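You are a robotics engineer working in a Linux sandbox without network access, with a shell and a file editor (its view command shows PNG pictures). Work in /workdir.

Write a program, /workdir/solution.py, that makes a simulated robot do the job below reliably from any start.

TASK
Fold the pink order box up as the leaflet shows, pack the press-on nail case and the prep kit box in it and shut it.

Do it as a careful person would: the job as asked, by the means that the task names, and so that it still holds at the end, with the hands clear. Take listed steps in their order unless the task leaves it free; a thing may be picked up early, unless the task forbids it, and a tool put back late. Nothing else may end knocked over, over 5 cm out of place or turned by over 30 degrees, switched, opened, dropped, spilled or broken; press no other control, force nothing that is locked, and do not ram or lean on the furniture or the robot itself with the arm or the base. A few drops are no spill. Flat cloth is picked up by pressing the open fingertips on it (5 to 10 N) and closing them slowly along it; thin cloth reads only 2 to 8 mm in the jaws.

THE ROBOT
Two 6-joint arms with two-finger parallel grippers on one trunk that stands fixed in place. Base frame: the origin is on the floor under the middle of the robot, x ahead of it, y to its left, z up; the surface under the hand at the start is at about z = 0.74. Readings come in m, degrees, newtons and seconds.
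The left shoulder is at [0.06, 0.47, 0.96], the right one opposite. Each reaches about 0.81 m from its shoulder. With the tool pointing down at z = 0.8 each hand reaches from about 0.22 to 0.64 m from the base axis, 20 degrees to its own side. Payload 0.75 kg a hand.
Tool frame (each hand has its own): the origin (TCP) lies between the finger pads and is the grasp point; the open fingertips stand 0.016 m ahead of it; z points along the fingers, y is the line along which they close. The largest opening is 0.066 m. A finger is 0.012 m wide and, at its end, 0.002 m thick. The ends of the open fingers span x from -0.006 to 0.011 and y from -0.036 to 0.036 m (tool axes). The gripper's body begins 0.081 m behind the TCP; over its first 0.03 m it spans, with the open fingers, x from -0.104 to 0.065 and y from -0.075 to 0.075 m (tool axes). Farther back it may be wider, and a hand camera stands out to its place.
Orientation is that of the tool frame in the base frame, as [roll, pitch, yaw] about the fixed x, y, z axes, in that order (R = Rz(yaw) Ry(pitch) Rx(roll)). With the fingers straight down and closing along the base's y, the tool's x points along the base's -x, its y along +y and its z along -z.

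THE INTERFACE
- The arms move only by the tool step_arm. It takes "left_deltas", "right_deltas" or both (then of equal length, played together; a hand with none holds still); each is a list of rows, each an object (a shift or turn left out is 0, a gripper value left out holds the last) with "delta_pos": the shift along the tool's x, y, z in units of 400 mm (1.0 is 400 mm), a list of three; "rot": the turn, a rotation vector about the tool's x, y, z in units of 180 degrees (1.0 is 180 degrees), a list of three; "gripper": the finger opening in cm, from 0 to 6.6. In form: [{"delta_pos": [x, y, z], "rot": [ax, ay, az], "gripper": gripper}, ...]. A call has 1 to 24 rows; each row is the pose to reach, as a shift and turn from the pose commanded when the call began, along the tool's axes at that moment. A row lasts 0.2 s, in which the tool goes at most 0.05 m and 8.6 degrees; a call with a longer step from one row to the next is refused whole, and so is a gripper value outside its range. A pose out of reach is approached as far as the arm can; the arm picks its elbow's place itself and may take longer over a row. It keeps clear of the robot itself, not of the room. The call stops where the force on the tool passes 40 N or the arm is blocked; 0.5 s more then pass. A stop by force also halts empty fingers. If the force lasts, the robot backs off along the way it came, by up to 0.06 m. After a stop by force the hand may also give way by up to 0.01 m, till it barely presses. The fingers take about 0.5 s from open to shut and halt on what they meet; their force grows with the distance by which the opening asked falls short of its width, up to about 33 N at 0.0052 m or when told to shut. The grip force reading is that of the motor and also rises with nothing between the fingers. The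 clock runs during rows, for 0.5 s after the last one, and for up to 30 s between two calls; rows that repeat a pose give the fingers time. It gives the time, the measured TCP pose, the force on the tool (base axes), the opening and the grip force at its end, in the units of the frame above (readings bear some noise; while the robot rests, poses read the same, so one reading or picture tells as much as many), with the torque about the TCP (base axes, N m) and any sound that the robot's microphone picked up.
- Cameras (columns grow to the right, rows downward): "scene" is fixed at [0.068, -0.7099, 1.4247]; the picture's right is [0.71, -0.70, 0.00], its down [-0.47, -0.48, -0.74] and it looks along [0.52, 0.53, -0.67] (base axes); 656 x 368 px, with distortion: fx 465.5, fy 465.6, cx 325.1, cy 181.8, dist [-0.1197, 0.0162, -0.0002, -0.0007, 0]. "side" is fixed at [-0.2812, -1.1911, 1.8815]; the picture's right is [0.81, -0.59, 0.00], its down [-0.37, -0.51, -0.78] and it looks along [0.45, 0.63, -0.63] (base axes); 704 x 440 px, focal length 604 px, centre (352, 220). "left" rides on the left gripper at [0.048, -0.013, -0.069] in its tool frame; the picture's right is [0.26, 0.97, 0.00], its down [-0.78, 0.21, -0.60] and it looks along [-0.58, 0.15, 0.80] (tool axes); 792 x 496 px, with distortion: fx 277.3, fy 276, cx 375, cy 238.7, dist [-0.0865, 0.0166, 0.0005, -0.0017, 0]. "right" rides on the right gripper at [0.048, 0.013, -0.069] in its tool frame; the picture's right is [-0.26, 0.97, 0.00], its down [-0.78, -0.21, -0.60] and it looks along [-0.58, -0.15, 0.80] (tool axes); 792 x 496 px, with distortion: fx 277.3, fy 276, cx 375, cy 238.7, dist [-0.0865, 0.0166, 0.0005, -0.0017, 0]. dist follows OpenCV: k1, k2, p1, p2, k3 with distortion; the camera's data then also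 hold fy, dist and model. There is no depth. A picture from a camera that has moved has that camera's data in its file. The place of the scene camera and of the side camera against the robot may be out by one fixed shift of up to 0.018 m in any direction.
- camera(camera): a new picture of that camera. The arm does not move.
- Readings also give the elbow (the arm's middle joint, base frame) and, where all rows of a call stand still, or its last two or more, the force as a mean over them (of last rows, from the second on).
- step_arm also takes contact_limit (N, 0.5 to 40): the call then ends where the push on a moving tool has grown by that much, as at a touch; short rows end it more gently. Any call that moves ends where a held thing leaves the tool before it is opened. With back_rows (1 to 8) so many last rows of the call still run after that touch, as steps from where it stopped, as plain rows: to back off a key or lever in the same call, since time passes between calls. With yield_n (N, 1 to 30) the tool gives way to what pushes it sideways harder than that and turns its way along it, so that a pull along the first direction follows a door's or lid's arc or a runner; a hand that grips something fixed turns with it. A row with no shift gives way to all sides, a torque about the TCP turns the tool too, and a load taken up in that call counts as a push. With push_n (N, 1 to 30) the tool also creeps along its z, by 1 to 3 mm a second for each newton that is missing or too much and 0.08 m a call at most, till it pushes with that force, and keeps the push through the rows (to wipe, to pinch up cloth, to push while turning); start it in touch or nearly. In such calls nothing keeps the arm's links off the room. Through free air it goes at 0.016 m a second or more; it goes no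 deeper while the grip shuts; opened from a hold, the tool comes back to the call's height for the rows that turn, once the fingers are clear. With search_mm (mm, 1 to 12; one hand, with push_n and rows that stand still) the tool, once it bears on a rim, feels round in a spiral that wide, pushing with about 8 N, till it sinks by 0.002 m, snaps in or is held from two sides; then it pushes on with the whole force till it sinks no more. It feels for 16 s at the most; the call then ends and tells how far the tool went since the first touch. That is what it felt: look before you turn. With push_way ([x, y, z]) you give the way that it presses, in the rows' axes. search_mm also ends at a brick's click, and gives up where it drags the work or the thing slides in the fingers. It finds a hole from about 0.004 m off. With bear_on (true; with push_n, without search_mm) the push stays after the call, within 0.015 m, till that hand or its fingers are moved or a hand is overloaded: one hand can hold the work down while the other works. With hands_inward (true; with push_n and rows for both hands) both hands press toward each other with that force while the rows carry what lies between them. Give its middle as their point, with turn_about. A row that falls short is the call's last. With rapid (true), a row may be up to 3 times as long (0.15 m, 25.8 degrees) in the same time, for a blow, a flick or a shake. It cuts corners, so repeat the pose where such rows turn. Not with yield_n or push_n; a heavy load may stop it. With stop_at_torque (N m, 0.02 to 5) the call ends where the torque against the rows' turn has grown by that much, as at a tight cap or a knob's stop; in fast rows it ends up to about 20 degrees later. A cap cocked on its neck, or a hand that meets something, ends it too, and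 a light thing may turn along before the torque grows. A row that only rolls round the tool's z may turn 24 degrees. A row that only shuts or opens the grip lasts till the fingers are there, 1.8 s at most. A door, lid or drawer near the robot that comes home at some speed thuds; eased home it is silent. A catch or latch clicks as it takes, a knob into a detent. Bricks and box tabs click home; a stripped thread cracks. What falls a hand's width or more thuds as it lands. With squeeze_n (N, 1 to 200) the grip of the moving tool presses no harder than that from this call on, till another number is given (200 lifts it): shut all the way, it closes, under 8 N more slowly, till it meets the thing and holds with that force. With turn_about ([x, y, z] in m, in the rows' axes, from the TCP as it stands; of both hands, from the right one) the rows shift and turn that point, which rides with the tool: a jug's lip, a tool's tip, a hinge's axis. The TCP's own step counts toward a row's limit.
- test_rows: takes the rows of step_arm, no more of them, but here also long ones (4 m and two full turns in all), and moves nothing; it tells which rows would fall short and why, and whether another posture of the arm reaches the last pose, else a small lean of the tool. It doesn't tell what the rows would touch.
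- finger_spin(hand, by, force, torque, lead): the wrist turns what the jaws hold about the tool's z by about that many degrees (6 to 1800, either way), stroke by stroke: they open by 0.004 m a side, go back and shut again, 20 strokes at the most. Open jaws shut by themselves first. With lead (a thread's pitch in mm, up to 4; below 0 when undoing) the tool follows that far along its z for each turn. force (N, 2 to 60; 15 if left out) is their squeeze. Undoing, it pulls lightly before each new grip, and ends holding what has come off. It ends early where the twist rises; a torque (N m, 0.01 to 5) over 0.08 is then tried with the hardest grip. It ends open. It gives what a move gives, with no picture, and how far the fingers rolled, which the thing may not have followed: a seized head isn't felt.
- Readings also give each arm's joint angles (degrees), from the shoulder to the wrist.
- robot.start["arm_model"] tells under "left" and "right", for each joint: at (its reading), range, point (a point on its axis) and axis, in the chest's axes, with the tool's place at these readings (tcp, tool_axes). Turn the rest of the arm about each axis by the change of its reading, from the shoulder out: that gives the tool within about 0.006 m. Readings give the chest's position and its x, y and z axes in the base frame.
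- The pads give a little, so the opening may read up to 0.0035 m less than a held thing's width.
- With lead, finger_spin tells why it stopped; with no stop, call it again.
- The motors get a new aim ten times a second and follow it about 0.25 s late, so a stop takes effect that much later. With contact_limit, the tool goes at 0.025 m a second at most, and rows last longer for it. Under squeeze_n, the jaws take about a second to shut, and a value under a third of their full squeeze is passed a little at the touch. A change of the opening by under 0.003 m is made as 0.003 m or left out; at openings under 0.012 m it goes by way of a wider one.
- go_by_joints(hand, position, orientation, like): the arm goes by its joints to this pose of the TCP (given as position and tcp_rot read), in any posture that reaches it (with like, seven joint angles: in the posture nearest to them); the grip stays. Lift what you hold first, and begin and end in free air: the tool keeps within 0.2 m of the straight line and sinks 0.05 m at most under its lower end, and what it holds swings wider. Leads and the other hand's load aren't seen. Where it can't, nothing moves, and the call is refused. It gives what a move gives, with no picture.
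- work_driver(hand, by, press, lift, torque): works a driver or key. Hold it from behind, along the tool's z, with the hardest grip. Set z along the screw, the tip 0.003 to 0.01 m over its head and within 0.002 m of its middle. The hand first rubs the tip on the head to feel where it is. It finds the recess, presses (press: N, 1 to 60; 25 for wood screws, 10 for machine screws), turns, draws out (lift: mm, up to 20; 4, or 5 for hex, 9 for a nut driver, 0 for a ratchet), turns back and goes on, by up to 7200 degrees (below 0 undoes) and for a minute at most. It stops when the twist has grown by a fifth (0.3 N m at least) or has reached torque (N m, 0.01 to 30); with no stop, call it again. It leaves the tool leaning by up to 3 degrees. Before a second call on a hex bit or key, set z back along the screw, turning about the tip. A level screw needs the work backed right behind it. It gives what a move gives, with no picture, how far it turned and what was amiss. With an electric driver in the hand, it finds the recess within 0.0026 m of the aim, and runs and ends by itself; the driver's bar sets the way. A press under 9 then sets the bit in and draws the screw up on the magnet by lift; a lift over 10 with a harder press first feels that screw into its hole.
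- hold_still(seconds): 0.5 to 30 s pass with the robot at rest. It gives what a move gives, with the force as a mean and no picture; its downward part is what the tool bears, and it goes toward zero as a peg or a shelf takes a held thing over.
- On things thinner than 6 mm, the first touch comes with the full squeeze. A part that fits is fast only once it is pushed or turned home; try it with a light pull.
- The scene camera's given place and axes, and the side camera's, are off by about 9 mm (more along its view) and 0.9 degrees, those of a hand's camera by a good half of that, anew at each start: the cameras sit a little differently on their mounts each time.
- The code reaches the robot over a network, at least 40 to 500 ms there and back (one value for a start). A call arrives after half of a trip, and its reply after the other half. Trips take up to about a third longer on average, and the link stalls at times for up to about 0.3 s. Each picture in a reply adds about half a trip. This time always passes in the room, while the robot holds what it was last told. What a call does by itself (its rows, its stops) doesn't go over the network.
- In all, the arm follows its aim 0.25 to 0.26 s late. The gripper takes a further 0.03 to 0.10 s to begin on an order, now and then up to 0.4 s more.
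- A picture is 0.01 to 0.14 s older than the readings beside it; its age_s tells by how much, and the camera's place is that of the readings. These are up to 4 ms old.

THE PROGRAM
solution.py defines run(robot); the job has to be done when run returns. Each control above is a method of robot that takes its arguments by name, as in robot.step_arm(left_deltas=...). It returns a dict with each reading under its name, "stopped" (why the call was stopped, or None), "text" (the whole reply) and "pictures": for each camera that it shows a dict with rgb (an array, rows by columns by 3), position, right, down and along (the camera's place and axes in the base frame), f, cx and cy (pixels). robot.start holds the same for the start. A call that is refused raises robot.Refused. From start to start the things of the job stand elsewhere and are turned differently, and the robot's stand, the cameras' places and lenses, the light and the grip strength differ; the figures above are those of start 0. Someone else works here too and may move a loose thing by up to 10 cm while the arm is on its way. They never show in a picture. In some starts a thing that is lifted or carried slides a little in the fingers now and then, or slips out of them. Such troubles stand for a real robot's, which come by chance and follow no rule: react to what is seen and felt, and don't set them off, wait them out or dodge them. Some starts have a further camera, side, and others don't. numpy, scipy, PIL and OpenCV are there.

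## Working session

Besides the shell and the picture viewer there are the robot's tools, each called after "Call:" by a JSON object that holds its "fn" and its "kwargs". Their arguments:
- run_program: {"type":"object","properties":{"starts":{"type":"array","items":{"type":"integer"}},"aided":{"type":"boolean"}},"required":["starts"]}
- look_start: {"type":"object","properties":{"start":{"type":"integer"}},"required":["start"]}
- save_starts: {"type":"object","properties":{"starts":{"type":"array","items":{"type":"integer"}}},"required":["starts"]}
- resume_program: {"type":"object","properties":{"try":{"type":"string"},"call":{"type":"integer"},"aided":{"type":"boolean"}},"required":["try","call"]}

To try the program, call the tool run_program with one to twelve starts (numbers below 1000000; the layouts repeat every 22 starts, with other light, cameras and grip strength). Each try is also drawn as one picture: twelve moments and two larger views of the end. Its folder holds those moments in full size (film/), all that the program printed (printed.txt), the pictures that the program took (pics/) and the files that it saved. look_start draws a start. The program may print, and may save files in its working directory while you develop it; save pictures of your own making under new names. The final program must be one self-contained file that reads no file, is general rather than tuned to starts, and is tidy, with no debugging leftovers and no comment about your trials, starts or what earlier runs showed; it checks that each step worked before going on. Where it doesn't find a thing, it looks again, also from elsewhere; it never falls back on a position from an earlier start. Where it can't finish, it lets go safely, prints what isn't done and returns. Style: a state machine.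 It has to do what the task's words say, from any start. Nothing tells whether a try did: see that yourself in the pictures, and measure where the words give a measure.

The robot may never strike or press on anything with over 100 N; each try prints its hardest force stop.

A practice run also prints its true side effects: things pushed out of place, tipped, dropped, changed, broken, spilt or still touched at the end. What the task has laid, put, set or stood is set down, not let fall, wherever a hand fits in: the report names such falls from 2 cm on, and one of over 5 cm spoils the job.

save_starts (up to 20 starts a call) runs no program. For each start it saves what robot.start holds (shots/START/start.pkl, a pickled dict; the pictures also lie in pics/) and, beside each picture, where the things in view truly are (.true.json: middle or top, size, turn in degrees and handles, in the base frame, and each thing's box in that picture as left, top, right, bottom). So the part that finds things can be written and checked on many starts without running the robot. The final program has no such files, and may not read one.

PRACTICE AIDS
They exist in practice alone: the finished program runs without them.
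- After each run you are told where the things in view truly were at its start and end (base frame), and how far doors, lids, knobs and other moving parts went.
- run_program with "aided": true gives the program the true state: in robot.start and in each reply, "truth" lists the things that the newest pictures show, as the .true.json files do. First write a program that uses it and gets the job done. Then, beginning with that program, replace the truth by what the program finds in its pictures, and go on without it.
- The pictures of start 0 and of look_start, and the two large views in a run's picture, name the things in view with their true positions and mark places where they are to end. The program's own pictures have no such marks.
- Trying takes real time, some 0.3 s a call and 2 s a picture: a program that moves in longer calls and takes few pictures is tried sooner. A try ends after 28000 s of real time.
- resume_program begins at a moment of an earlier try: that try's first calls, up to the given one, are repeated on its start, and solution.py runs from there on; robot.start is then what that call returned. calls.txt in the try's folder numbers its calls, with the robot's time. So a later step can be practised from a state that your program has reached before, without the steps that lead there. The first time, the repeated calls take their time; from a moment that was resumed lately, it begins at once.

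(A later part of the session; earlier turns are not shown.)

```bash
cd /workdir; cat src/c_things.py src/d_arms.py
```

```text
# ---------------------------------------------------------------- seeing the loose things

Kind = namedtuple("Kind", "name width length height top margin feature pattern grain threshold")


def case_pattern(x, y):
    """Ten crimson nails, shorter toward the ends of their row, on a lilac strip."""
    along = (x + 7) / (10.8 - 0.06 * np.abs(y))
    half_width = 4.2 * np.sqrt(np.clip(np.minimum(1 - np.maximum(along, 0) ** 1.6, 6 * (along + 1)), 0, 1))
    nails = (np.abs(wrap(y - 5.1, 10.2)) < half_width) & (np.abs(y) < 51)
    return nails + 0.15 * ((np.abs(x + 7) < 16.5) & (np.abs(y) < 52))


def kit_pattern(x, y):
    return 1.0 * ((np.abs(x) < 21) & (np.abs(y) < 45))


def board_pattern(x, y):
    """A bright rim inside a dark one."""
    outside = np.maximum(np.abs(x) - 77, np.abs(y) - 82)
    return -np.sign(outside) * np.clip(1.3 - np.abs(outside) / 8, 0, 1)


def local_contrast(view):
    brightness = np.log(np.maximum(view.light, 35))
    return np.clip(brightness - cv2.GaussianBlur(brightness, (0, 0), 6), -0.06, 0.06)


CASE = Kind("nail case", 52, 112, 15, 19, 0, lambda view: np.clip(view.pink, 0, 0.4), case_pattern, 0.04, 0.6)
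KIT = Kind("prep kit box", 42, 90, 16, 20, 8, lambda view: np.clip(-view.pink, -0.02, 0.1), kit_pattern, 0.015, 0.6)
BOARD = Kind("board", 160, 170, 6, 6, 8, local_contrast, board_pattern, 0.01, 0.3)


def likeness(image, pattern, grain):
    """Correlation of the pattern with each window of the image; contrast below the grain counts for little."""
    pattern = (pattern - pattern.mean()) / pattern.std() / pattern.size
    window = np.full_like(pattern, 1 / pattern.size)
    mean, square = (cv2.matchTemplate(layer, window, cv2.TM_CCORR) for layer in (image, image * image))
    return cv2.matchTemplate(image, pattern, cv2.TM_CCORR) / np.sqrt(np.maximum(square - mean ** 2, 0) + grain ** 2)


def match_thing(view, feature, kind, near, reach, cell, yaws):
    half = np.array([kind.width, kind.length]) / 2 + kind.margin
    x, y = np.meshgrid(*[np.arange(-int(size / cell) - 1 / 3, int(size / cell) + 0.5, 1 / 3) * cell for size in half])
    pattern = cv2.resize(kind.pattern(x, y).astype(np.float32), None, fx=1 / 3, fy=1 / 3, interpolation=cv2.INTER_AREA)
    grid = Grid(near, np.linalg.norm(half) + reach, cell)
    plan = view.plan(feature, grid, kind.top)
    matches = []
    for yaw in yaws:
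        turned = cv2.warpAffine(plan, cv2.getRotationMatrix2D((grid.middle, grid.middle), float(yaw), 1), grid.shape)
        score, move = grid.peak(likeness(turned, pattern, kind.grain))
        matches.append((score, flat_pose(*near[:2], yaw) @ shift(*move)))
    return max(matches, key=lambda match: match[0])


def find_thing(views, kind, near, reach):
    """The pose on the table of a thing that lies within reach of a point, or None."""
    matches = []
    for view in views:
        feature = kind.feature(view)
        _, rough = match_thing(view, feature, kind, near, reach, 2.5, np.arange(-90, 90, 4))
        yaws = yaw_of(rough) + np.add.outer([0, 180], np.arange(-4, 4.1, 1)).ravel()
        matches.append(match_thing(view, feature, kind, rough[:3, 3], 12, 1.0, yaws))
    score, place = max(matches, key=lambda match: match[0])
    return place if score > kind.threshold else None


# ---------------------------------------------------------------- the arms

FINGERTIP = np.array([3.5, 0.0, 16.0])      # midway between the fingertips, in the tool frame
WRIST = 200                                 # how far the wrist's centre lies behind the TCP
FINGERS_DOWN = np.diag([-1.0, 1.0, -1.0])
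WIDE_OPEN, FULL_SQUEEZE = 66, 200
NO_FORCE = np.zeros(3)
JOINTS = [0, 1, 3, 4, 5, 6]                 # the third joint of the readings never turns
STIFFNESS = np.array([200, 265, 240, 50, 140, 10]) * 1000.0     # N mm per radian
FRICTION = np.radians([0.18, 1.08, 0.53, 0.15, 0.3, 0.15])      # how far a joint trails its aim
DROOP = np.radians([0, -0.52, 0.08, 0, 0, 0])
LEEWAY = np.radians([0.08, 0.35, 0.2, 0, 0.1, 0])               # how far the last two may be adapted

# An arm's errors: joint zeros (6), sag (3), tool place (3), camera tilt (3), base tilt (3), base place (3).
USUAL_ERRORS = np.r_[np.zeros(6), np.radians([0.2, -0.7, -0.4]), np.zeros(12)]
ERROR_SPREAD = np.r_[np.radians([0.7, 0.7, 0.9, 1.2, 1.5, 3, 0.4, 0.7, 0.4]), 1.5, 1.5, 2,
                     np.radians([0.4] * 3 + [0.25] * 3), 2, 2, 2]


def tip(point, turn, finger=0.0):
    """The tool pose that puts a fingertip, so far along the tool's y from the middle, on the point."""
    return pose(turn, np.asarray(point, float) - turn @ (FINGERTIP + finger * Y))


def lean(hand, tilt, spin, heading=0):
    """Fingers down and tilted toward the other arm; the jaws close across that way at spin 0, along it at 90."""
    return about(Z, heading - 90 * hand) @ about(Y, -tilt) @ FINGERS_DOWN @ about(Z, -hand * spin)


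def tool_axes(fingers, camera_side):
    z = unit(fingers)
    x = unit(camera_side - z * (camera_side @ z))
    return np.column_stack([x, np.cross(z, x), z])


class Arm:
    """One arm: where its hand really is, and what to command so that it gets where it should."""

    def __init__(self, start, hand):
        self.name = NAME[hand]
        model = start["arm_model"][self.name]
        chest = pose(np.array(start["chest axes"]).T, np.array(start["chest position"]) * 1000 - TABLE_TOP)
        self.zero, self.limits = (np.radians(np.array(model[key])[JOINTS]) for key in ("at", "range"))
        self.centres = apply(chest, np.array([model["point"][joint] for joint in JOINTS]) * 1000)
        self.axes = unit(np.array([model["axis"][joint] for joint in JOINTS]) @ chest[:3, :3].T)
        self.tool = chest @ pose(Rotation.from_matrix(np.array(model["tool_axes"]).T).as_matrix(),
                                 np.array(model["tcp"]) * 1000)
        self.errors, self.friction, self.droop = USUAL_ERRORS, FRICTION, DROOP
        self.read(start)
        self.mount = inverse(self.reading) @ View(start["pictures"][self.name]).camera
        self.command = self.wanted = self.reading
        self.planned, self.force, self.windup, self.trend = self.joints, NO_FORCE, np.zeros(6), np.zeros(6)

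    def chain(self, joints):
        """The tool's pose by the maker's model, and the joints' axes and centres."""
        frame, axes, centres = np.eye(4), [], []
        for axis, centre, angle in zip(self.axes, self.centres, joints - self.zero):
            axes.append(frame[:3, :3] @ axis)
            centres.append(apply(frame, centre))
            frame = frame @ pivot(rotation(axis * angle), centre)
        return frame @ self.tool, np.array(axes), np.array(centres)

    def jacobian(self, joints, point=np.zeros(3)):
        tool, axes, centres = self.chain(joints)
        return np.vstack([np.cross(axes, apply(tool, point) - centres).T, axes.T])

    def read(self, reply):
        """Take in a reply; the joint angles are sharpened by the finer reading of the tool's pose."""
        turn = Rotation.from_euler("xyz", reply[self.name + "_tcp_rot"], degrees=True).as_matrix()
        self.reading = pose(turn, np.array(reply[self.name + "_position"]) * 1000 - TABLE_TOP)
        self.opening = reply[self.name + "_gripper_width"] * 1000
        joints = np.radians(np.array(reply[self.name + "_joint angles"])[JOINTS])
        weights = np.array([10, 10, 10, 1500, 1500, 1500])
        slopes = np.vstack([self.jacobian(joints) * weights[:, None], 1000 * np.eye(6)])
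        misses = np.r_[offset(self.chain(joints)[0], self.reading) * weights, np.zeros(6)]
        self.joints = joints + np.linalg.lstsq(slopes, misses, rcond=None)[0]

    def actual(self, joints, errors=None):
        """The true pose of the tool at these joint readings."""
        errors = self.errors if errors is None else errors
        tool, axes, centres = self.chain(joints)
        levers = [(centres[4] - centres[1]) / 400, (centres[4] - centres[2]) / 300, tool[:3, 2]]
        sag = np.zeros(6)
        sag[[1, 2, 4]] = errors[6:9] * np.cross(levers, axes[[1, 2, 4]])[:, 2]
        base = shift(*errors[18:21]) @ pivot(rotation(errors[15:18]), centres[1])
        return base @ self.chain(joints + errors[:6] + sag)[0] @ shift(*errors[9:12])

    def camera(self, joints, errors=None):
        errors = self.errors if errors is None else errors
        return self.actual(joints, errors) @ pivot(rotation(errors[12:15]), FINGERTIP) @ self.mount

    def solve(self, goal, joints):
        for _ in range(40):
            miss = offset(self.actual(joints), goal) * [1, 1, 1, 500, 500, 500]
            if np.abs(miss).max() < 0.03:
                break
            slopes = self.jacobian(joints) * np.array([1, 1, 1, 500, 500, 500])[:, None]
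            step = slopes.T @ np.linalg.solve(slopes @ slopes.T + 5 * np.eye(6), miss)
            joints = joints + step * min(1, 0.3 / np.abs(step).max())
        return joints, np.abs(miss).max()

    def allowed(self, joints, miss):
        inside = (joints > self.limits[:, 0] + 0.02) & (joints < self.limits[:, 1] - 0.02)
        if miss > 2 or not inside.all() or joints[2] < 0.3:
            raise Setback(f"the {self.name} arm cannot reach its place")
        return joints

    def posture(self, goal):
        """Joint angles for a pose far from the present one."""
        hanging = pose(FINGERS_DOWN, apply(goal, -WRIST * Z) - WRIST * Z)
        joints, miss = self.solve(goal, self.solve(hanging, self.zero)[0])
        return self.allowed(wrap(joints, 2 * np.pi), miss)

    def aim(self, goal, force):
        """The command under which the soft joints settle at the goal while the fingertip pushes with this force."""
        joints = self.allowed(*self.solve(goal, self.planned))
        windup = self.jacobian(joints, FINGERTIP)[:3].T @ force / STIFFNESS
        self.trend = np.clip(self.trend + (joints + windup - self.planned - self.windup) / np.radians(0.08), -1, 1)
        self.planned, self.windup, self.force = joints, windup, force
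        self.wanted = self.chain(joints + windup + self.trend * self.friction + self.droop)[0]
        return self.wanted

    def adapt(self, before):
        """After a move through free air, adapt friction and droop to how far each joint fell short."""
        telling = (np.abs(self.trend) > 0.99) & ((self.joints - before) * self.trend > np.radians(0.1))
        short = np.clip((self.planned - self.joints) * telling, -0.02, 0.02) / 4
        self.friction = np.clip(self.friction + short * self.trend, FRICTION - LEEWAY, FRICTION + LEEWAY)
        self.droop = np.clip(self.droop + short, DROOP - LEEWAY, DROOP + LEEWAY)

    def forget_plan(self):
        self.planned, self.force, self.windup, self.wanted = self.joints, NO_FORCE, np.zeros(6), self.command
        self.trend = np.clip(-self.droop / self.friction, -1, 1)

    def goal(self):
        return self.actual(self.planned)

    def hand(self):
        return self.actual(self.joints)


class Rig:
    """Both arms and the cameras."""

    def __init__(self, robot):
        self.robot = robot
        self.arms = {hand: Arm(robot.start, hand) for hand in NAME}
        self.heard = ""

    def take_in(self, reply):
        for arm in self.arms.values():
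            arm.read(reply)
        self.heard += str(reply.get("heard") or "")

    def wait(self, seconds):
        self.take_in(self.robot.hold_still(seconds=seconds))

    def view(self, hand, slack=(1.5, 0.4)):
        arm = self.arms[hand]
        picture = self.robot.camera(camera=arm.name)["pictures"][arm.name]
        return View(picture, slack).moved(arm.camera(arm.joints))

    def move(self, paths, grips=None, pace=25, rest=1, squeeze=None, carrying=False):
        """Play a list of poses, or of (pose, force) pairs, for each hand given; pace is in mm per row."""
        steps = {hand: self.subdivide(self.arms[hand], path, pace) for hand, path in paths.items()}
        rows = [{hand: self.arms[hand].command for hand in paths}]
        try:
            for index in range(max(map(len, steps.values())) + rest):
                row = {hand: self.arms[hand].aim(*own[min(index, len(own) - 1)]) for hand, own in steps.items()}
                rows += self.bridge(rows[-1], row)
        except Setback:
            for hand in paths:
                self.arms[hand].forget_plan()
            raise
        self.send(rows[1:], grips or {}, {} if squeeze is None else {"squeeze_n": squeeze}, carrying)

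    @staticmethod
    def subdivide(arm, path, pace):
        steps = [(arm.goal(), arm.force)]
        for waypoint in path:
            start, first_force = steps[-1]
            end, last_force = waypoint if isinstance(waypoint, tuple) else (waypoint, NO_FORCE)
            length, angle = apart(start, end)
            count = int(max(length / pace, angle / 6, np.linalg.norm(last_force - first_force) / 4) * 0.999) + 1
            steps += [(between(start, end, part), first_force + (last_force - first_force) * part)
                      for part in np.arange(1, count + 1) / count]
        return steps[1:]

    @staticmethod
    def bridge(first, last):
        """Rows that lead from one row to another in steps that the robot accepts."""
        count = int(max(np.max(np.divide(apart(first[hand], last[hand]), (47, 8.2))) for hand in last)) + 1
        return [{hand: between(first[hand], last[hand], part) for hand in last}
                for part in np.arange(1, count + 1) / count]

    def send(self, rows, grips, options, carrying):
        interruptions = 0
        while rows:
            call = {NAME[hand] + "_deltas": [self.delta(hand, row[hand], grips.get(hand)) for row in rows[:24]]
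                    for hand in rows[0]}
            reply = self.robot.step_arm(**call, **options)
            self.take_in(reply)
            if not reply["stopped"]:
                for hand, command in rows[:24][-1].items():
                    self.arms[hand].command = command
                rows = rows[24:]
                continue

            # A stop sets the commands of both arms to where they stand.
            for arm in self.arms.values():
                arm.command = arm.reading
            interruptions += 1
            stop = re.search(r"row (\d+).*held thing", reply["stopped"])
            if carrying or not stop or interruptions > 4:
                for arm in self.arms.values():
                    arm.forget_plan()
                raise Setback(reply["stopped"])
            still = {hand: arm.wanted for hand, arm in self.arms.items()}
            rows = [{**still, **row} for row in rows[int(stop.group(1)) - 1:]]
            rows[:1] = self.bridge({hand: arm.command for hand, arm in self.arms.items()}, rows[0])

    def delta(self, hand, command, grip):
        step = inverse(self.arms[hand].command) @ command
        row = {"delta_pos": (step[:3, 3] / 400).tolist(), "rot": (rotvec(step[:3, :3]) / np.pi).tolist()}
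        return row if grip is None else {**row, "gripper": float(grip) / 10}

    def travel(self, goals, height, grips=None):
        """Lift each hand to the height, swing it over by its joints and lower it to its goal."""
        def raised(tool):
            return shift(z=max(height - apply(tool, FINGERTIP)[2], 0)) @ tool

        paths = {}
        for hand, goal in goals.items():
            arm = self.arms[hand]
            first = arm.allowed(*arm.solve(raised(arm.goal()), arm.planned))
            last = arm.posture(raised(goal))
            length, angle = apart(arm.actual(first), arm.actual(last))
            count = int(max(length / 38, angle / 7.5, np.degrees(np.abs(last - first).max()) / 10)) + 2
            paths[hand] = [raised(arm.actual(joints)) for joints in np.linspace(first, last, count)] + [goal]
        before = {hand: self.arms[hand].joints for hand in goals}
        self.move(paths, grips, pace=42, rest=2)
        for hand in goals:
            self.arms[hand].adapt(before[hand])


class Calibration:
    """Learns the arms' errors from hand camera pictures of the flat blank."""

    def __init__(self, rig):
        self.rig = rig
        self.mounts = {hand: [] for hand in NAME}
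        self.sightings = []
        self.lay = 0            # counts the places where the blank has lain

    def count(self, hand):
        return sum(sighting[0] == hand for sighting in self.sightings)

    def sight(self, hand, blank):
        """Take one more picture into account, and return the blank where it now seems to lie."""
        arm, known = self.rig.arms[hand], self.count(hand) >= 2
        view = self.rig.view(hand, (10, 3))
        mount, clarity = camera_mount(view, arm.mount, arm.opening)
        if clarity > 0.7:
            self.mounts[hand].append(mount[:3, 3])
            arm.mount = pose(mount[:3, :3], np.median(self.mounts[hand], 0))
        view = view.moved(arm.camera(arm.joints))
        fits = [refine_box([view.moved(blank.place @ inverse(guess.place) @ view.camera)], blank,
                           (24, 20, 12, 8, 5, 4, 3), (0.01, 0.01), 0.01)
                for guess in (blank, locate_box([view], blank, 120, 15))]
        fit = max(fits, key=lambda fit: fit.support)
        if fit.support < 70:
            return blank
        camera = inverse(blank.place) @ fit.views[0].camera
        if apart(view.camera @ inverse(camera), blank.place)[0] > (20 if known else 70):
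            self.lay += 1
        doubt = np.linalg.inv(fit.certainty[-6:, -6:] + 1e-6 * np.eye(6)) + np.diag([0.5 ** 2] * 3 + [0.002 ** 2] * 3)
        self.sightings.append((hand, arm.joints, camera, np.linalg.inv(np.linalg.cholesky(doubt)), self.lay))
        return blank.changed(place=self.adjust()[self.lay])

    def adjust(self):
        """Fit the errors of both arms, and the places where the blank has lain, to all sightings."""
        arms, lays = self.rig.arms, {}
        for hand, joints, camera, _, lay in self.sightings:
            guess = arms[hand].camera(joints) @ inverse(camera)
            lays[lay] = *guess[:2, 3], yaw_of(guess)

        def unpack(values):
            errors = dict(zip(arms, USUAL_ERRORS + values[:42].reshape(2, 21) * ERROR_SPREAD))
            return errors, {lay: flat_pose(*row) for lay, row in zip(lays, values[42:].reshape(-1, 3))}

        def misses(values):
            errors, places = unpack(values)
            return np.concatenate([values[:42]] + [
                weights @ offset(places[lay] @ camera, arms[hand].camera(joints, errors[hand]))
                for hand, joints, camera, weights, lay in self.sightings])

        start = [(arm.errors - USUAL_ERRORS) / ERROR_SPREAD for arm in arms.values()] + list(lays.values())
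        errors, places = unpack(least_squares(misses, np.concatenate(start), method="lm", max_nfev=200).x)
        for hand, arm in arms.items():
            arm.errors = errors[hand]
        return places
```

```bash
cd /workdir; sed -n 1,330p src/e_job.py
```

```text
# ---------------------------------------------------------------- the job

class State(Enum):
    SURVEY = "find the blank"
    CLEAR_TABLE = "slide the board aside"
    FETCH_BLANK = "slide the blank between the arms"
    SIDES = "fold the sides up"
    EARS = "fold the ears in"
    FRONT_WALL = "fold the front wall up"
    INNER_WALL = "fold the inner wall down and lock it"
    BACK_WALL = "fold the back wall up and crease the flap"
    WINGS = "fold the lid's wings in"
    PACK = "pack the nail case and the prep kit box"
    SHUT = "shut the lid"
    TIDY = "slide the board back"
    DONE = "done"


# Where the box is worked on: the lid points ahead when both hands work at its sides, and to
# the right when one works at its front and one at its back.
AHEAD, ACROSS, SHUTTING = flat_pose(318, 0, 0), flat_pose(347, -20, -90), flat_pose(315, -112, -90)
TURNING = flat_pose(352, -10, -35)
BOARD_ASIDE = 290
SEARCH_POINTS = [(370, 150), (340, 300), (440, 20), (290, 20), (470, 230), (270, 170)]
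SLOTS = {CASE: (-19, 16), KIT: (31, -6)}        # place along u in the box, and the hand's tilt there
MOST_VISITS = 12


def front_angles(wall, over):
    return {"front wall": wall, "wall top": over / 2, "inner wall": over / 2}


def back_angles(wall, lid=0, flap=0):
    return {"back wall": wall, "lid": lid, "flap": flap}


def pressing(tool, force):
    return tool, -force * Z


class Job:
    """The state machine. Each state checks what the last look showed, acts, looks again and names the next state."""

    def __init__(self, robot):
        self.rig = Rig(robot)
        self.calibration = Calibration(self.rig)
        self.state = State.SURVEY
        self.visits = Counter()
        self.box = Box(flat_pose(380, -100, 0))
        self.spans = {}         # hinges that were worked on since the last look, and where they may stand
        self.places = {}        # where the board and the loose things were last seen
        self.board_home = None
        self.packed = set()
        self.load = None
        self.overbend = {"side": 148, "ear": 147, "wing": 156}

    def run(self):
        try:
            while self.state is not State.DONE:
                self.step()
            print("The box is folded, packed and shut.")
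        except GiveUp as reason:
            self.back_off()
            states = list(State)
            print(f"Stopped: {reason}. Not done:", "; ".join(s.value for s in states[states.index(self.state):-1]))

    def step(self):
        self.visits[self.state] += 1
        if self.visits[self.state] > MOST_VISITS:
            raise GiveUp("too many tries")
        try:
            if self.spans:
                self.look()
            self.state = getattr(self, self.state.name.lower())()
        except Setback as reason:
            print(f"Setback while trying to {self.state.value}: {reason}")
            self.back_off()

    # ------------------------------------------------------------ moving, in the box frame

    def lean(self, hand, tilt, spin=90):
        return lean(hand, tilt, spin, -90 * round(yaw_of(self.box.place) / 90))

    def on_table(self, waypoint):
        tool, force = waypoint if isinstance(waypoint, tuple) else (waypoint, NO_FORCE)
        return self.box.place @ tool, self.box.place[:3, :3] @ force

    def move(self, hand, path, grip=None, other=None, **style):
        """Move a hand along a path and, if one is given, the other hand along its own."""
        paths = {hand: path, -hand: other} if other else {hand: path}
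        self.rig.move({key: list(map(self.on_table, own)) for key, own in paths.items()},
                      {hand: grip}, **style)

    def clear_height(self):
        return max(height_of(self.box) + 40, 75)

    def reach(self, hand, goal, grip=None):
        self.rig.travel({hand: self.box.place @ goal}, self.clear_height(), {hand: grip})

    def goal(self, hand):
        return inverse(self.box.place) @ self.rig.arms[hand].goal()

    def fingertip(self, hand, finger=0.0):
        return apply(inverse(self.box.place) @ self.rig.arms[hand].hand(), FINGERTIP + finger * Y)

    def pinch(self, hand, squeeze, widths):
        self.move(hand, [self.goal(hand)], grip=0, rest=5, squeeze=squeeze)
        if not widths[0] <= self.rig.arms[hand].opening <= widths[1]:
            raise Setback(f"the {NAME[hand]} hand holds {self.rig.arms[hand].opening:.1f} mm")

    def let_go(self, hand, opening, distance=60):
        here = self.goal(hand)
        self.move(hand, [here], grip=opening, rest=3)
        self.move(hand, [here @ shift(z=-distance)], rest=0)

    def hold_down(self, hand, u, v, tilt=20, spin=150, force=13):
        """Press the shut fingers on the card so that it stays while the other hand works."""
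        touch = tip((u, v, 3.5 + 4.8 * sin(tilt)), self.lean(hand, tilt, spin))
        self.reach(hand, shift(z=18) @ touch, grip=0)
        self.move(hand, [touch, pressing(touch, force)], pace=8)

    def retire(self, *hands):
        """Take the hands to where they are out of the way and their cameras see the box."""
        x, y, _ = self.box.place[:3, 3] + 35 * self.box.place[0, 0] * X
        height = max(170, self.clear_height() + 10) + 25 * (self.visits[self.state] > 5)
        goals = {hand: tip((x, y + 150 * hand, height), lean(hand, 45, 165)) for hand in hands}
        goals = {hand: goal for hand, goal in goals.items() if apart(goal, self.rig.arms[hand].goal())[0] > 25}
        if goals:
            self.rig.travel(goals, self.clear_height(), dict.fromkeys(goals, WIDE_OPEN))

    def back_off(self):
        """Set down what is carried, loosen both grips and draw the hands back."""
        for hand, arm in self.rig.arms.items():
            try:
                arm.forget_plan()
                if hand == LEFT and self.load:
                    self.set_down()
                if apply(arm.hand(), FINGERTIP)[2] < self.clear_height():
                    self.let_go(hand, min(arm.opening + 12, WIDE_OPEN))
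            except Setback as reason:
                print(f"Setback while backing off: {reason}")
        self.load = None

    # ------------------------------------------------------------ looking

    def expect(self, angles, low=None, high=None):
        """Note where hinges that are about to be worked should come to rest."""
        for name, angle in angles.items():
            before = self.box.angles[name]
            self.spans[name] = (min(before, angle) - 10 if low is None else low,
                                max(before, angle) + 15 if high is None else high)
        self.box = self.box.changed(angles)

    def look(self):
        self.retire(LEFT, RIGHT)
        seen = recognise_box([self.rig.view(hand) for hand in NAME], self.box, self.spans)
        if seen is None:
            raise Setback("the box cannot be made out")
        self.box, self.spans = seen, {}

    def spot(self, kind, distance):
        """Look at a thing from above with the left hand's camera; search for it if it is not where it was."""
        arm = self.rig.arms[LEFT]
        near, elsewhere = self.places.get(kind), iter(SEARCH_POINTS)
        for _ in range(len(SEARCH_POINTS) + 3):
            searching = near is None
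            near = flat_pose(*next(elsewhere, SEARCH_POINTS[0]), 0) if searching else near
            turn = about(Z, wrap(yaw_of(near), 90 if kind is BOARD else 180) / 2) @ lean(LEFT, 0, 0)
            eye = arm.mount[:3, 3]
            sight = eye + unit(FINGERTIP + 14 * X - eye) * (330 if searching else distance)
            self.rig.travel({LEFT: pose(turn, near[:3, 3] + kind.top * Z - turn @ sight)},
                            self.clear_height(), {LEFT: WIDE_OPEN})
            seen = find_thing([self.rig.view(LEFT)], kind, near[:3, 3], 150)
            if seen is not None and not searching and apart(seen, near)[0] < 20:
                self.places[kind] = seen
                return seen
            near = seen
        raise Setback(f"the {kind.name} is not to be seen")

    def sight_blank(self, viewpoints):
        """Look at the flat blank with both hands from these (u, v, z, tilt, spin), mirrored for the right hand."""
        for u, v, z, tilt, spin in viewpoints:
            goals = {hand: self.box.place @ tip((u, v * hand, z), lean(hand, tilt, spin)) for hand in NAME}
            self.rig.travel(goals, 75, dict.fromkeys(NAME, WIDE_OPEN))
            for hand in NAME:
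                self.box = self.calibration.sight(hand, self.box)

    # ------------------------------------------------------------ making room

    def survey(self):
        if self.visits[self.state] == 1:
            pictures = self.rig.robot.start["pictures"]
        else:
            pictures = {name: self.rig.robot.camera(camera=name)["pictures"][name]
                        for name in ("scene", "left", "right")}
        views = [View(picture) for picture in pictures.values()]
        self.box = locate_box(views, self.box, 260, 30)
        for kind in SLOTS:
            self.places[kind] = find_thing(views, kind, np.array(SEARCH_POINTS[0]), 220)
        self.sight_blank([(-30, 190, 170, 45, 165), (-40, 190, 150, 35, 90)])
        if min(map(self.calibration.count, NAME)) < 2:
            raise Setback("the blank is not seen by both hands")
        seen = [place[:2, 3] for place in self.places.values() if place is not None]
        self.places[BOARD] = flat_pose(*np.mean(seen, 0), 0) if seen else None
        return State.CLEAR_TABLE

    def slide(self, hand, point, turn, motion):
        """Press the shut fingers on a flat thing and take it through this motion in the table frame."""
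        start = tip(point, turn)
        end = motion @ start
        self.rig.travel({hand: shift(z=25) @ start}, self.clear_height(), {hand: 0})
        self.rig.move({hand: [start, pressing(start, 9)]}, pace=8)
        self.rig.move({hand: [(start, 3 * unit((end - start)[:3, 3]) - 9 * Z),
                              (end, 3 * unit((end - start)[:3, 3]) - 9 * Z), pressing(end, 9)]}, pace=12)
        self.rig.move({hand: [end, shift(z=30) @ end]}, pace=15, rest=0)

    def slide_board(self, board, goal, ahead):
        motion = shift(*(goal - board[:2, 3]))
        self.slide(LEFT, board[:3, 3] + ahead * Y + 7 * Z, lean(LEFT, 0, 0), motion)
        return motion

    def clear_table(self):
        board = self.spot(BOARD, 320)
        if self.board_home is None:
            self.board_home = board[:2, 3]
        if board[1, 3] > BOARD_ASIDE - 15:
            return State.FETCH_BLANK
        motion = self.slide_board(board, (board[0, 3], BOARD_ASIDE), 66)
        self.places = {kind: place if place is None else motion @ place for kind, place in self.places.items()}
        return State.CLEAR_TABLE

    def fetch_blank(self):
        x, y, yaw = *(self.box.place - AHEAD)[:2, 3], yaw_of(self.box.place)
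        if abs(x) > 8 or abs(y) > 25 or abs(yaw) > 7:
            point = apply(self.box.place, (33, 0, 5)) - 25 * unit([x, y, 0])
            self.slide(RIGHT, point, lean(RIGHT, 15, 150), AHEAD @ inverse(self.box.place))
            self.box = self.box.changed(place=AHEAD)
            self.calibration.lay += 1
            self.sight_blank([(35, 150, 170, 45, 165)])
            return State.FETCH_BLANK
        self.sight_blank([(20, 95, 150, 10, 90), (-20, 80, 55, 40, 90), (0, 125, 55, 30, 10), (60, 140, 32, 40, 90)])
        return State.SIDES

    # ------------------------------------------------------------ folding

    def bite(self, hand, edge, inward):
        """Slide the trailing fingertip along the table against a cut edge; return where it bears."""
        def at(depth, z):
            return tip(edge + depth * inward + z * Z, self.lean(hand, 10), 15 * hand)

        self.reach(hand, at(-12, 16), grip=30)
        self.move(hand, [at(-9, 8), at(-8, -2)], pace=4)
        floor = max(self.fingertip(hand, 15 * hand)[2], 1)
        self.move(hand, [at(9, floor - 1.5)], pace=4)
        depth = (self.fingertip(hand, 15 * hand) - edge) @ inward
        if depth > 6:
            raise Setback("the fingertip missed the card's edge")
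        return edge + depth * inward + floor * Z

    def lift_edge(self, hand, name, edge, angles_at, end, push):
        """Lift a flat panel's edge by the friction of a fingertip, until its crease keeps it off the table."""
        inward = -unit([*edge, 0])
        bearing = self.bite(hand, np.array([*edge, 0]), inward)

        def at(angle, push):
            angles = angles_at(angle)
            point = bearing + card_point(angles, name, *edge) - card_point({}, name, *edge)
            slope = sum(angles.values()) - (min(22, 2 * angle + 8) if len(angles) > 1 else 0)
            return tip(point, self.lean(hand, 10), 15 * hand), push * (inward * cos(slope) - Z * sin(slope))

        self.move(hand, [at(angle, push) for angle in np.linspace(0, end, 9)], pace=3)
        astray = (self.fingertip(hand, 15 * hand) - apply(at(end, 0)[0], FINGERTIP + 15 * hand * Y)) @ inward
        self.move(hand, [at(end, 0), shift(*-18 * inward) @ at(end, 0)[0]], pace=6, rest=0)
        if astray > 0.6 * push:
            raise Setback("the edge slipped off the fingertip")
        return bearing[2]

    def arc(self, hand, hinge, radius, angle, opening, tilt=45):
        """The trailing fingertip on a circle about a hinge that runs along u at the table's level."""
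        point = (hinge[0], hand * (hinge[1] + radius * cos(angle)), 1.8 + radius * sin(angle))
        return tip(point, self.lean(hand, tilt), hand * opening / 2)

    def bend_over(self, hand, hinge, radius, opening, end, dwell):
        """Push a raised panel far past upright, so that it stands upright once it has sprung back."""
        def at(angle, radius=radius):
            return self.arc(hand, hinge, radius, angle, opening, np.interp(angle, (60, 150), (36, 45)))

        self.move(hand, [at(angle) for angle in np.linspace(65, end, 9)])
        self.rig.wait(dwell)
        self.move(hand, [at(angle) for angle in np.linspace(end, 62, 7)] + [at(52, 95)], rest=0)

    def learn_overbend(self, kind, name, wanted):
        """From where a crease has come to rest, correct how far such creases are to be bent."""
        if self.box.angles[name] > wanted - 25:
            self.overbend[kind] = np.clip(self.overbend[kind] + (wanted - self.box.angles[name]) / 0.6, 130, 164)

    def sides(self):
        hand = next((hand for hand in (RIGHT, LEFT) if self.box.angles[NAME[hand] + " side"] < 86), None)
        if hand is None:
            self.turn_by_side()
            return State.EARS
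        name, hinge = NAME[hand] + " side", (0, 85.5)
        angle = self.box.angles[name]
        self.retire(hand)
        self.hold_down(-hand, 0, -14 * hand, tilt=18)
        self.expect({name: 88}, low=-2)
        self.expect({NAME[hand] + ear: -22 for ear in (" front ear", " back ear")})
        if angle > 45:
            self.reach(hand, self.arc(hand, hinge, 46.5, angle - 25, 30, 36), grip=30)
        else:
            floor = 1.8
            if angle < 9:
                floor = self.lift_edge(hand, name, (0, 144 * hand), lambda angle: {name: angle}, 32, 15)
            else:
                self.reach(hand, self.arc(hand, hinge, 75, 15, 30, 28), grip=30)
            under = [(70, 12, 28), (66, 1, 32), (58, 1, 32), (51, 2, 32)] + [(47, a, 32) for a in (12, 25, 37, 50)]
            self.move(hand, [shift(z=floor - 1.8) @ self.arc(hand, hinge, radius, a, 30, tilt)
                             for radius, a, tilt in under], pace=6, rest=0)
        self.bend_over(hand, hinge, 46.5, 30, self.overbend["side"], 20)
        self.look()
        self.learn_overbend("side", name, 88.5)
        return State.SIDES

    def carry(self, hand, places):
        """Slide the pinched box through these places."""
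        grip = self.goal(hand)
        path = [between(first, last, part) @ shift(z=3) @ grip
                for first, last in zip([self.box.place] + places, places) for part in np.linspace(0, 1, 13)[1:]]
```

```bash
cd /workdir; sed -n 330,640p src/e_job.py
```

```text
                for first, last in zip([self.box.place] + places, places) for part in np.linspace(0, 1, 13)[1:]]
        self.spans.setdefault("lid", (self.box.angles["lid"],) * 2)
        try:
            self.rig.move({hand: path + [places[-1] @ grip]}, carrying=True)
        finally:
            carried = self.rig.arms[hand].goal() @ inverse(grip)
            self.box = self.box.changed(place=flat_pose(*carried[:2, 3], yaw_of(carried)))

    def turn_by_side(self):
        """Turn the box so that its front lies at the left hand; the way keeps its ears off the robot's stand."""
        while apart(self.box.place, ACROSS)[1] > 12:
            upward = panel_frames(self.box.angles)["right side"][:3, :3] @ -Y
            grip = tip(self.box.point("right side", 0, -120.5), tool_axes(-upward, -X))
            self.retire(LEFT)
            self.reach(RIGHT, grip, grip=25)
            self.pinch(RIGHT, 15, (0.8, 6))
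            self.carry(RIGHT, [TURNING, ACROSS] if yaw_of(self.box.place) > -30 else [ACROSS])
            self.let_go(RIGHT, 25)
            self.look()

    def ears(self):
        ears = [(hand, side, NAME[side] + (" front ear" if hand == LEFT else " back ear"))
                for hand in (LEFT, RIGHT) for side in NAME]
        ears = [ear for ear in ears if self.box.angles[ear[2]] < 68]
        if not ears:
            return State.FRONT_WALL
        hand = ears[0][0]
        self.retire(hand)
        self.hold_down(-hand, 155 * hand, 0)
        for _, side, name in [ear for ear in ears if ear[0] == hand]:
            self.fold_ear(hand, side, name)
        self.look()
        self.learn_overbend("ear", ears[0][2], 83)
        return State.EARS

    def fold_ear(self, hand, side, name):
        """Pinch an ear from above and swing it in; the hand stands so that its wrist has room for the swing."""
        def at(angle):
            frame = panel_frames({**self.box.angles, name: angle})[name]
            turn = panel_frames({**self.box.angles, name: max(angle, 0)})[name][:3, :3]
            outward, upward = turn @ X * -hand, turn @ Y * side
            return tip(apply(frame, (-107.3 * hand, 118.5 * side, HALF_CARD)),
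                       tool_axes(outward * sin(8) - upward * cos(8), outward * side))

        start, end = self.box.angles[name], self.overbend["ear"]
        self.reach(hand, at(start), grip=30)
        self.expect({name: 83}, low=-35)
        self.pinch(hand, 12, (0.8, 7))
        self.move(hand, [at(angle) for angle in np.linspace(start, end, 16)[1:]])
        self.rig.wait(5)
        self.move(hand, [at(angle) for angle in np.linspace(end, 85, 6)], rest=0)
        self.let_go(hand, 25)

    def at_front(self, u, z, tilt=0, opening=0):
        """The left hand's outer fingertip, or with no opening the middle of its jaws, before the front wall."""
        return tip((u, 0, z), self.lean(LEFT, tilt), opening / 2)

    def front_wall(self):
        """Bend the front wall up and its top and inner wall over, far enough for the jaws to take all three."""
        def under(wall, over, tilt):
            u, _, z = card_point(front_angles(wall, over), "inner wall", -172.3, 0, -HALF_CARD)
            return self.at_front(u, z, tilt, 30)

        angles = self.box.angles
        if angles["front wall"] > 28 and angles["wall top"] + angles["inner wall"] > 25:
            return State.INNER_WALL
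        u, _, z = self.box.point("inner wall", -186, 0)
        self.retire(LEFT)
        self.hold_down(RIGHT, 33, 0, tilt=15, spin=135, force=14)
        self.expect(front_angles(40, 42), low=-2)
        floor = 1.8
        if z < 10:
            floor = self.lift_edge(LEFT, "inner wall", (-186, 0), lambda a: front_angles(a, min(1.6 * a, 20)), 27, 6)
        else:
            self.reach(LEFT, self.at_front(-200, 30, 25, 30), grip=30)
        entry = [(-200, 30, 25), (-197, floor + 1, 32), (-186, floor + 1, 32), (-179, floor + 2, 32)]
        self.move(LEFT, [self.at_front(*place, 30) for place in entry]
                  + [under(8, 5, 32), under(15, 8, 32), under(30, 12, 32)], pace=6, rest=0)
        self.move(LEFT, [under(45, 14, 35), under(60, 16, 38), under(75, 19, 42)]
                  + [under(90, over, 45) for over in (22, 35, 50, 65, 80, 92, 100)], pace=12)
        self.rig.wait(3)
        self.move(LEFT, [under(*angles, 45) for angles in ((90, 80), (80, 60), (60, 50), (45, 45), (35, 35))]
                  + [self.at_front(-150, 80, 45, 30)], rest=0)
        self.look()
        return State.FRONT_WALL

    def inner_wall(self):
        """Gather the front wall between the jaws, shut them on it and press its tabs into the floor."""
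        angles = self.box.angles
        if angles["front wall"] > 82 and angles["wall top"] + angles["inner wall"] > 168:
            return State.BACK_WALL
        self.retire(LEFT)
        self.hold_down(RIGHT, 105, 0, force=14)
        self.reach(LEFT, self.at_front(-175, 27, 55, 66), grip=66)
        self.expect(front_angles(90, 180), low=5, high=105)
        self.expect({NAME[side] + " front ear": 90 for side in NAME})
        gathering = [(66, (-110, 30, 55), (-85, 36, 55), (-70, 38, 55)), (60, (-70, 38, 40)), (53, (-70, 38, 25)),
                     (47, (-70, 38, 12), (-70, 34, 0)), (40, (-70, 20, 0), (-70, 6, 0)),
                     (28, (-69.5, 6, 0)), (20, (-69, 6, 0)), (9, (-68, 6, 0))]
        for opening, *places in gathering:
            self.move(LEFT, [self.at_front(*place, opening) for place in places],
                      grip=opening * (opening > 12), pace=8, rest=2, squeeze=FULL_SQUEEZE)
        self.rig.wait(2)
        self.move(LEFT, [self.goal(LEFT), self.at_front(-63.3, 20)], grip=25, pace=8, rest=2)
        self.pinch(LEFT, FULL_SQUEEZE, (5, 13))
        self.move(LEFT, [pressing(self.at_front(-63.3, 19), 15), pressing(self.at_front(-63.3, 13), 20)], pace=2)
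        self.move(LEFT, [self.at_front(-63.3, 19)])
        self.let_go(LEFT, 30)
        self.look()
        return State.INNER_WALL

    def grip_front(self, z):
        self.retire(RIGHT)
        self.reach(LEFT, self.at_front(-63.3, z), grip=35)
        self.pinch(LEFT, FULL_SQUEEZE, (5, 13))
        return self.goal(LEFT)

    def turn_by_front(self, place):
        if apart(self.box.place, place)[0] > 30 or apart(self.box.place, place)[1] > 10:
            self.grip_front(28)
            self.carry(LEFT, [place])
            self.let_go(LEFT, 30)
            self.look()
            return True
        return False

    def back_wall(self):
        """Take the flap between the fingers, and by it raise the back wall and then bend the flap."""
        def at(wall, lid, flap, depth=24):
            point = card_point(back_angles(wall, lid, flap), "flap", 294.5 - depth, 0)
            return tip(point, self.lean(RIGHT, min(90 - wall - lid - flap, 65)))

        wall, lid, flap = map(self.box.angles.get, back_angles(0))
        if flap > 42 and self.box.point("lid", 200, 0)[2] > 14:
            return State.WINGS
        if self.turn_by_front(ACROSS):
            return State.BACK_WALL
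        lift = 50 * (self.box.point("flap", 270, 0)[2] < 45)     # with the box lifted, a finger fits under the flap
        grip = self.grip_front(22)
        self.move(LEFT, [shift(z=lift) @ grip], carrying=True)
        self.reach(RIGHT, shift(z=0.9 * lift) @ at(wall, lid, flap, -30), grip=60)
        self.move(RIGHT, [shift(z=0.9 * lift) @ at(wall, lid, flap)])
        if lift:
            wall, lid, flap = max(wall, 14), 0, max(flap, 11)
            self.move(RIGHT, [shift(z=15) @ self.goal(RIGHT), at(wall, lid, flap)], other=[grip])
        self.move(LEFT, [pressing(grip, 8)], rest=0)
        self.expect(back_angles(15, 0, 55), low=-5, high=75)
        self.pinch(RIGHT, 12, (0.8, 7))
        self.move(RIGHT, [at(angle, 3, flap * (angle < 20)) for angle in np.linspace(wall, 98, 14)[1:]])
        self.rig.wait(2)
        self.move(RIGHT, [at(angle, 3, 0) for angle in np.linspace(98, 22, 10)]
                  + [at(max(2, 22 - angle / 2.5), 0, angle) for angle in np.linspace(0, 100, 13)[1:]])
        self.rig.wait(1)
        self.move(RIGHT, [at(wall, 0, flap) for wall, flap in np.linspace((2, 100), (16, 56), 6)], rest=0)
        self.let_go(RIGHT, 50, 50)
        self.let_go(LEFT, 30)
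        self.look()
        return State.BACK_WALL

    def wings(self):
        """Put a finger under a wing while the lid stands off the table, hold the lid down and bend the wing over."""
        def on_lid(wall, above=0):
            point = card_point(back_angles(wall), "lid", 170, -20 * hand, 4 + above)
            return tip(point, about(Z, -20 * hand) @ self.lean(-hand, 25, 150))

        if self.turn_by_front(AHEAD):
            return State.WINGS
        hand = next((hand for hand in NAME if self.box.angles[NAME[hand] + " wing"] < 89), None)
        if hand is None:
            return State.PACK
        name, hinge = NAME[hand] + " wing", (200, 81.5)
        angle, height = self.box.angles[name], self.box.point("lid", 200, 0)[2]
        wall = np.degrees(np.arcsin(height / 135))
        beside = self.arc(hand, hinge, 40, 18, 60)
        entry = shift(z=np.clip(height - 32, -8, 40)) @ beside
        self.retire(hand)
        self.reach(-hand, on_lid(wall, 15), grip=0)
        flatten = [on_lid(angle) for angle in np.linspace(wall, 0, 5)] + [pressing(on_lid(0), 13)]
        self.expect({name: 92}, low=-5)
        if angle < 40:
            self.reach(hand, shift(y=50 * hand) @ entry, grip=60)
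            self.move(hand, [entry])
            self.move(-hand, flatten, other=[beside], pace=8)
            self.move(hand, [self.arc(hand, hinge, 39, 30, 60), self.arc(hand, hinge, 38, 45, 60)], pace=6, rest=0)
            self.move(hand, [self.arc(hand, hinge, 38, 55, 34)], grip=34, rest=0)
        else:
            self.move(-hand, flatten, pace=8)
            self.reach(hand, self.arc(hand, hinge, 38, angle - 30, 34, 36), grip=34)
        self.bend_over(hand, hinge, 38, 34, self.overbend["wing"], 15)
        self.move(hand, [self.arc(hand, hinge, 170, 62, 34)], rest=0)
        self.move(-hand, [on_lid(angle) for angle in np.linspace(0, wall + 3, 5)], pace=12, rest=0)
        self.look()
        self.learn_overbend("wing", name, 93)
        return State.WINGS

    # ------------------------------------------------------------ packing

    def pack(self):
        kind = next((kind for kind in SLOTS if kind not in self.packed), None)
        if kind is None:
            return State.SHUT
        self.retire(RIGHT)
        place = self.spot(kind, 200)
        u, v, _ = apply(inverse(self.box.place), place[:3, 3])
        inside = abs(u) < 60 and abs(v) < 80
        if inside and abs(u - SLOTS[kind][0]) < 10 + 3 * self.visits[self.state]:
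            self.packed.add(kind)
            return State.PACK
        on_board = np.abs(place - self.places[BOARD])[:2, 3].max() < 85
        self.pick(kind, place, 6 if on_board else 2.5 * inside, -0.8 * u * inside)
        self.put_in(kind)
        return State.PACK

    def pick(self, kind, place, ground, tilt):
        turn = about(Z, wrap(yaw_of(place) + 45, 180) - 45) @ about(Y, tilt) @ lean(LEFT, 0, 0)
        grasp = tip(place[:3, 3] + Z * (ground + 5 + kind.width / 2 * sin(abs(tilt))), turn)
        self.rig.travel({LEFT: grasp @ shift(z=-35)}, self.clear_height(), {LEFT: min(kind.width + 18, WIDE_OPEN)})
        self.rig.move({LEFT: [grasp]}, pace=12, rest=2)
        if (self.rig.arms[LEFT].hand() - grasp)[2, 3] > 6:
            raise Setback(f"a finger stands on the {kind.name}")
        self.pinch(LEFT, 7, (kind.width - 5, kind.width + 4))
        self.load = kind

    def put_in(self, kind):
        u, tilt = SLOTS[kind]
        rest = tip((u, 0, 8.5 + kind.width / 2 * sin(abs(tilt))), about(Y, tilt) @ lean(LEFT, 0, 0))
        above = shift(tilt, 0, 72) @ rest
        here = self.goal(LEFT)
        self.places[kind] = self.box.place @ shift(u)
        self.move(LEFT, [shift(z=(above - here)[2, 3]) @ here, above], rest=0, carrying=True)
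        self.move(LEFT, [between(rest, above, 0.4), rest], pace=12, carrying=True)
        self.move(LEFT, [rest], grip=kind.width + 5, rest=3)
        self.load = None
        self.move(LEFT, [between(rest, above, 0.45), shift(z=15) @ above], pace=15, rest=0)

    def set_down(self):
        """Lower what the left hand carries until it rests on something."""
        arm = self.rig.arms[LEFT]
        while arm.opening > 30 and apply(arm.goal(), FINGERTIP)[2] > 9 and (arm.hand() - arm.goal())[2, 3] < 5:
            self.rig.move({LEFT: [shift(z=-5) @ arm.goal()]})

    # ------------------------------------------------------------ shutting

    def shut(self):
        angles = self.box.angles
        if angles["back wall"] + angles["lid"] > 170:
            return State.TIDY
        if self.turn_by_front(SHUTTING):
            return State.SHUT
        self.raise_lid()
        self.tuck_flap()
        self.look()
        return State.SHUT

    def straddle(self, lid, gap=1.0):
        """The right hand's leading fingertip on the lid, and its trailing one behind the back wall."""
        point = card_point(back_angles(89.5, lid), "lid", 178.7, 0, -HALF_CARD)
        tilt = min(62, np.degrees(np.arccos((68 + gap - point[0]) / 63.1)))
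        return tip(point, self.lean(RIGHT, tilt), 31.6)

    def raise_lid(self):
        """Raise the back wall, and bend the lid most of the way over while the left hand stops the box."""
        def behind(wall, u, tilt=58, off=4.0, finger=0.0):
            return tip(card_point(back_angles(wall), "lid", u, 0, -off), self.lean(RIGHT, tilt), finger)

        wall = self.box.angles["back wall"] + self.box.angles["lid"] / 2
        grip = self.grip_front(30)
        self.move(LEFT, [pressing(grip, 8)], rest=0)
        self.reach(RIGHT, behind(max(wall - 3, 9), 280, 55), grip=0)
        self.expect(back_angles(88, 89, 88), low=0, high=100)
        self.move(RIGHT, [behind(max(wall - 3, 9), 246, 55)]
                  + [behind(angle, np.interp(angle, (wall, 45), (236, 227))) for angle in np.linspace(wall, 95, 12)])
        self.rig.wait(2)
        self.move(RIGHT, [behind(89.5, u, 62, HALF_CARD, -1) for u in (224, 178.7)], pace=10)
        for opening in (20, 42, 64):
            self.move(RIGHT, [behind(89.5, 178.7, 62, HALF_CARD, opening / 2 - 0.4)], grip=opening)
        self.move(RIGHT, [self.straddle(lid) for lid in (4, 9, 14, 19)], pace=6)
        self.move(LEFT, [self.at_front(-68, 30, 0, 24)], grip=24, rest=2)
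        self.move(LEFT, [self.at_front(-68, z, tilt, 24) for z, tilt in ((36, 15), (46, 40), (49, 62))])
        self.move(RIGHT, [self.straddle(lid) for lid in np.linspace(25, 58, 6)], pace=8)

    def tuck_flap(self):
        """Push the flap in behind the front wall as the lid comes down, and press the lid home."""
        def on_flap(lid, flap, off=0):
            return tip(card_point(back_angles(89.5, lid, flap), "flap", 275.9, 0, -3 - off), self.lean(LEFT, 55))

        self.move(LEFT, [self.at_front(-105, 55, 60, 24), self.at_front(-125, 75, 55)], rest=0)
        self.move(LEFT, [self.at_front(-112, 110, 55), on_flap(57, 52, 14), on_flap(57, 52, 2)], grip=0)
        for lid, flap in ((58, 68), (59, 80), (60, 92), (62, 102), (65, 106), (72, 104)):
            self.move(RIGHT, [self.straddle(lid)], other=[on_flap(lid, flap)], pace=6)
        self.move(RIGHT, [self.straddle(73)], other=[on_flap(73, 90, 6)], pace=6)
        self.move(LEFT, [self.at_front(-90, 85, 55), self.at_front(-190, 110, 35)], rest=0)
        home = self.straddle(90, 3)
        self.move(RIGHT, [self.straddle(lid, 3) for lid in (80, 86)] + [home, pressing(home, 10)], pace=4)
        self.rig.wait(3)
        self.move(RIGHT, [home, shift(4, 0, 10) @ home, shift(30, 0, 70) @ home], pace=15, rest=0)

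    def tidy(self):
        """Slide the board back to where it lay, or as near to that as the box allows."""
        self.retire(RIGHT)
        goal = np.maximum(self.board_home, (0, self.box.place[1, 3] + 67 + 97))
        board = self.spot(BOARD, 320)
        if np.linalg.norm(board[:2, 3] - goal) < 15:
            self.look()
            return State.DONE if self.box.angles["back wall"] + self.box.angles["lid"] > 170 else State.SHUT
        self.places[BOARD] = self.slide_board(board, goal, 25 * np.sign(goal[1] - board[1, 3])) @ board
        return State.TIDY


def run(robot):
    Job(robot).run()
```

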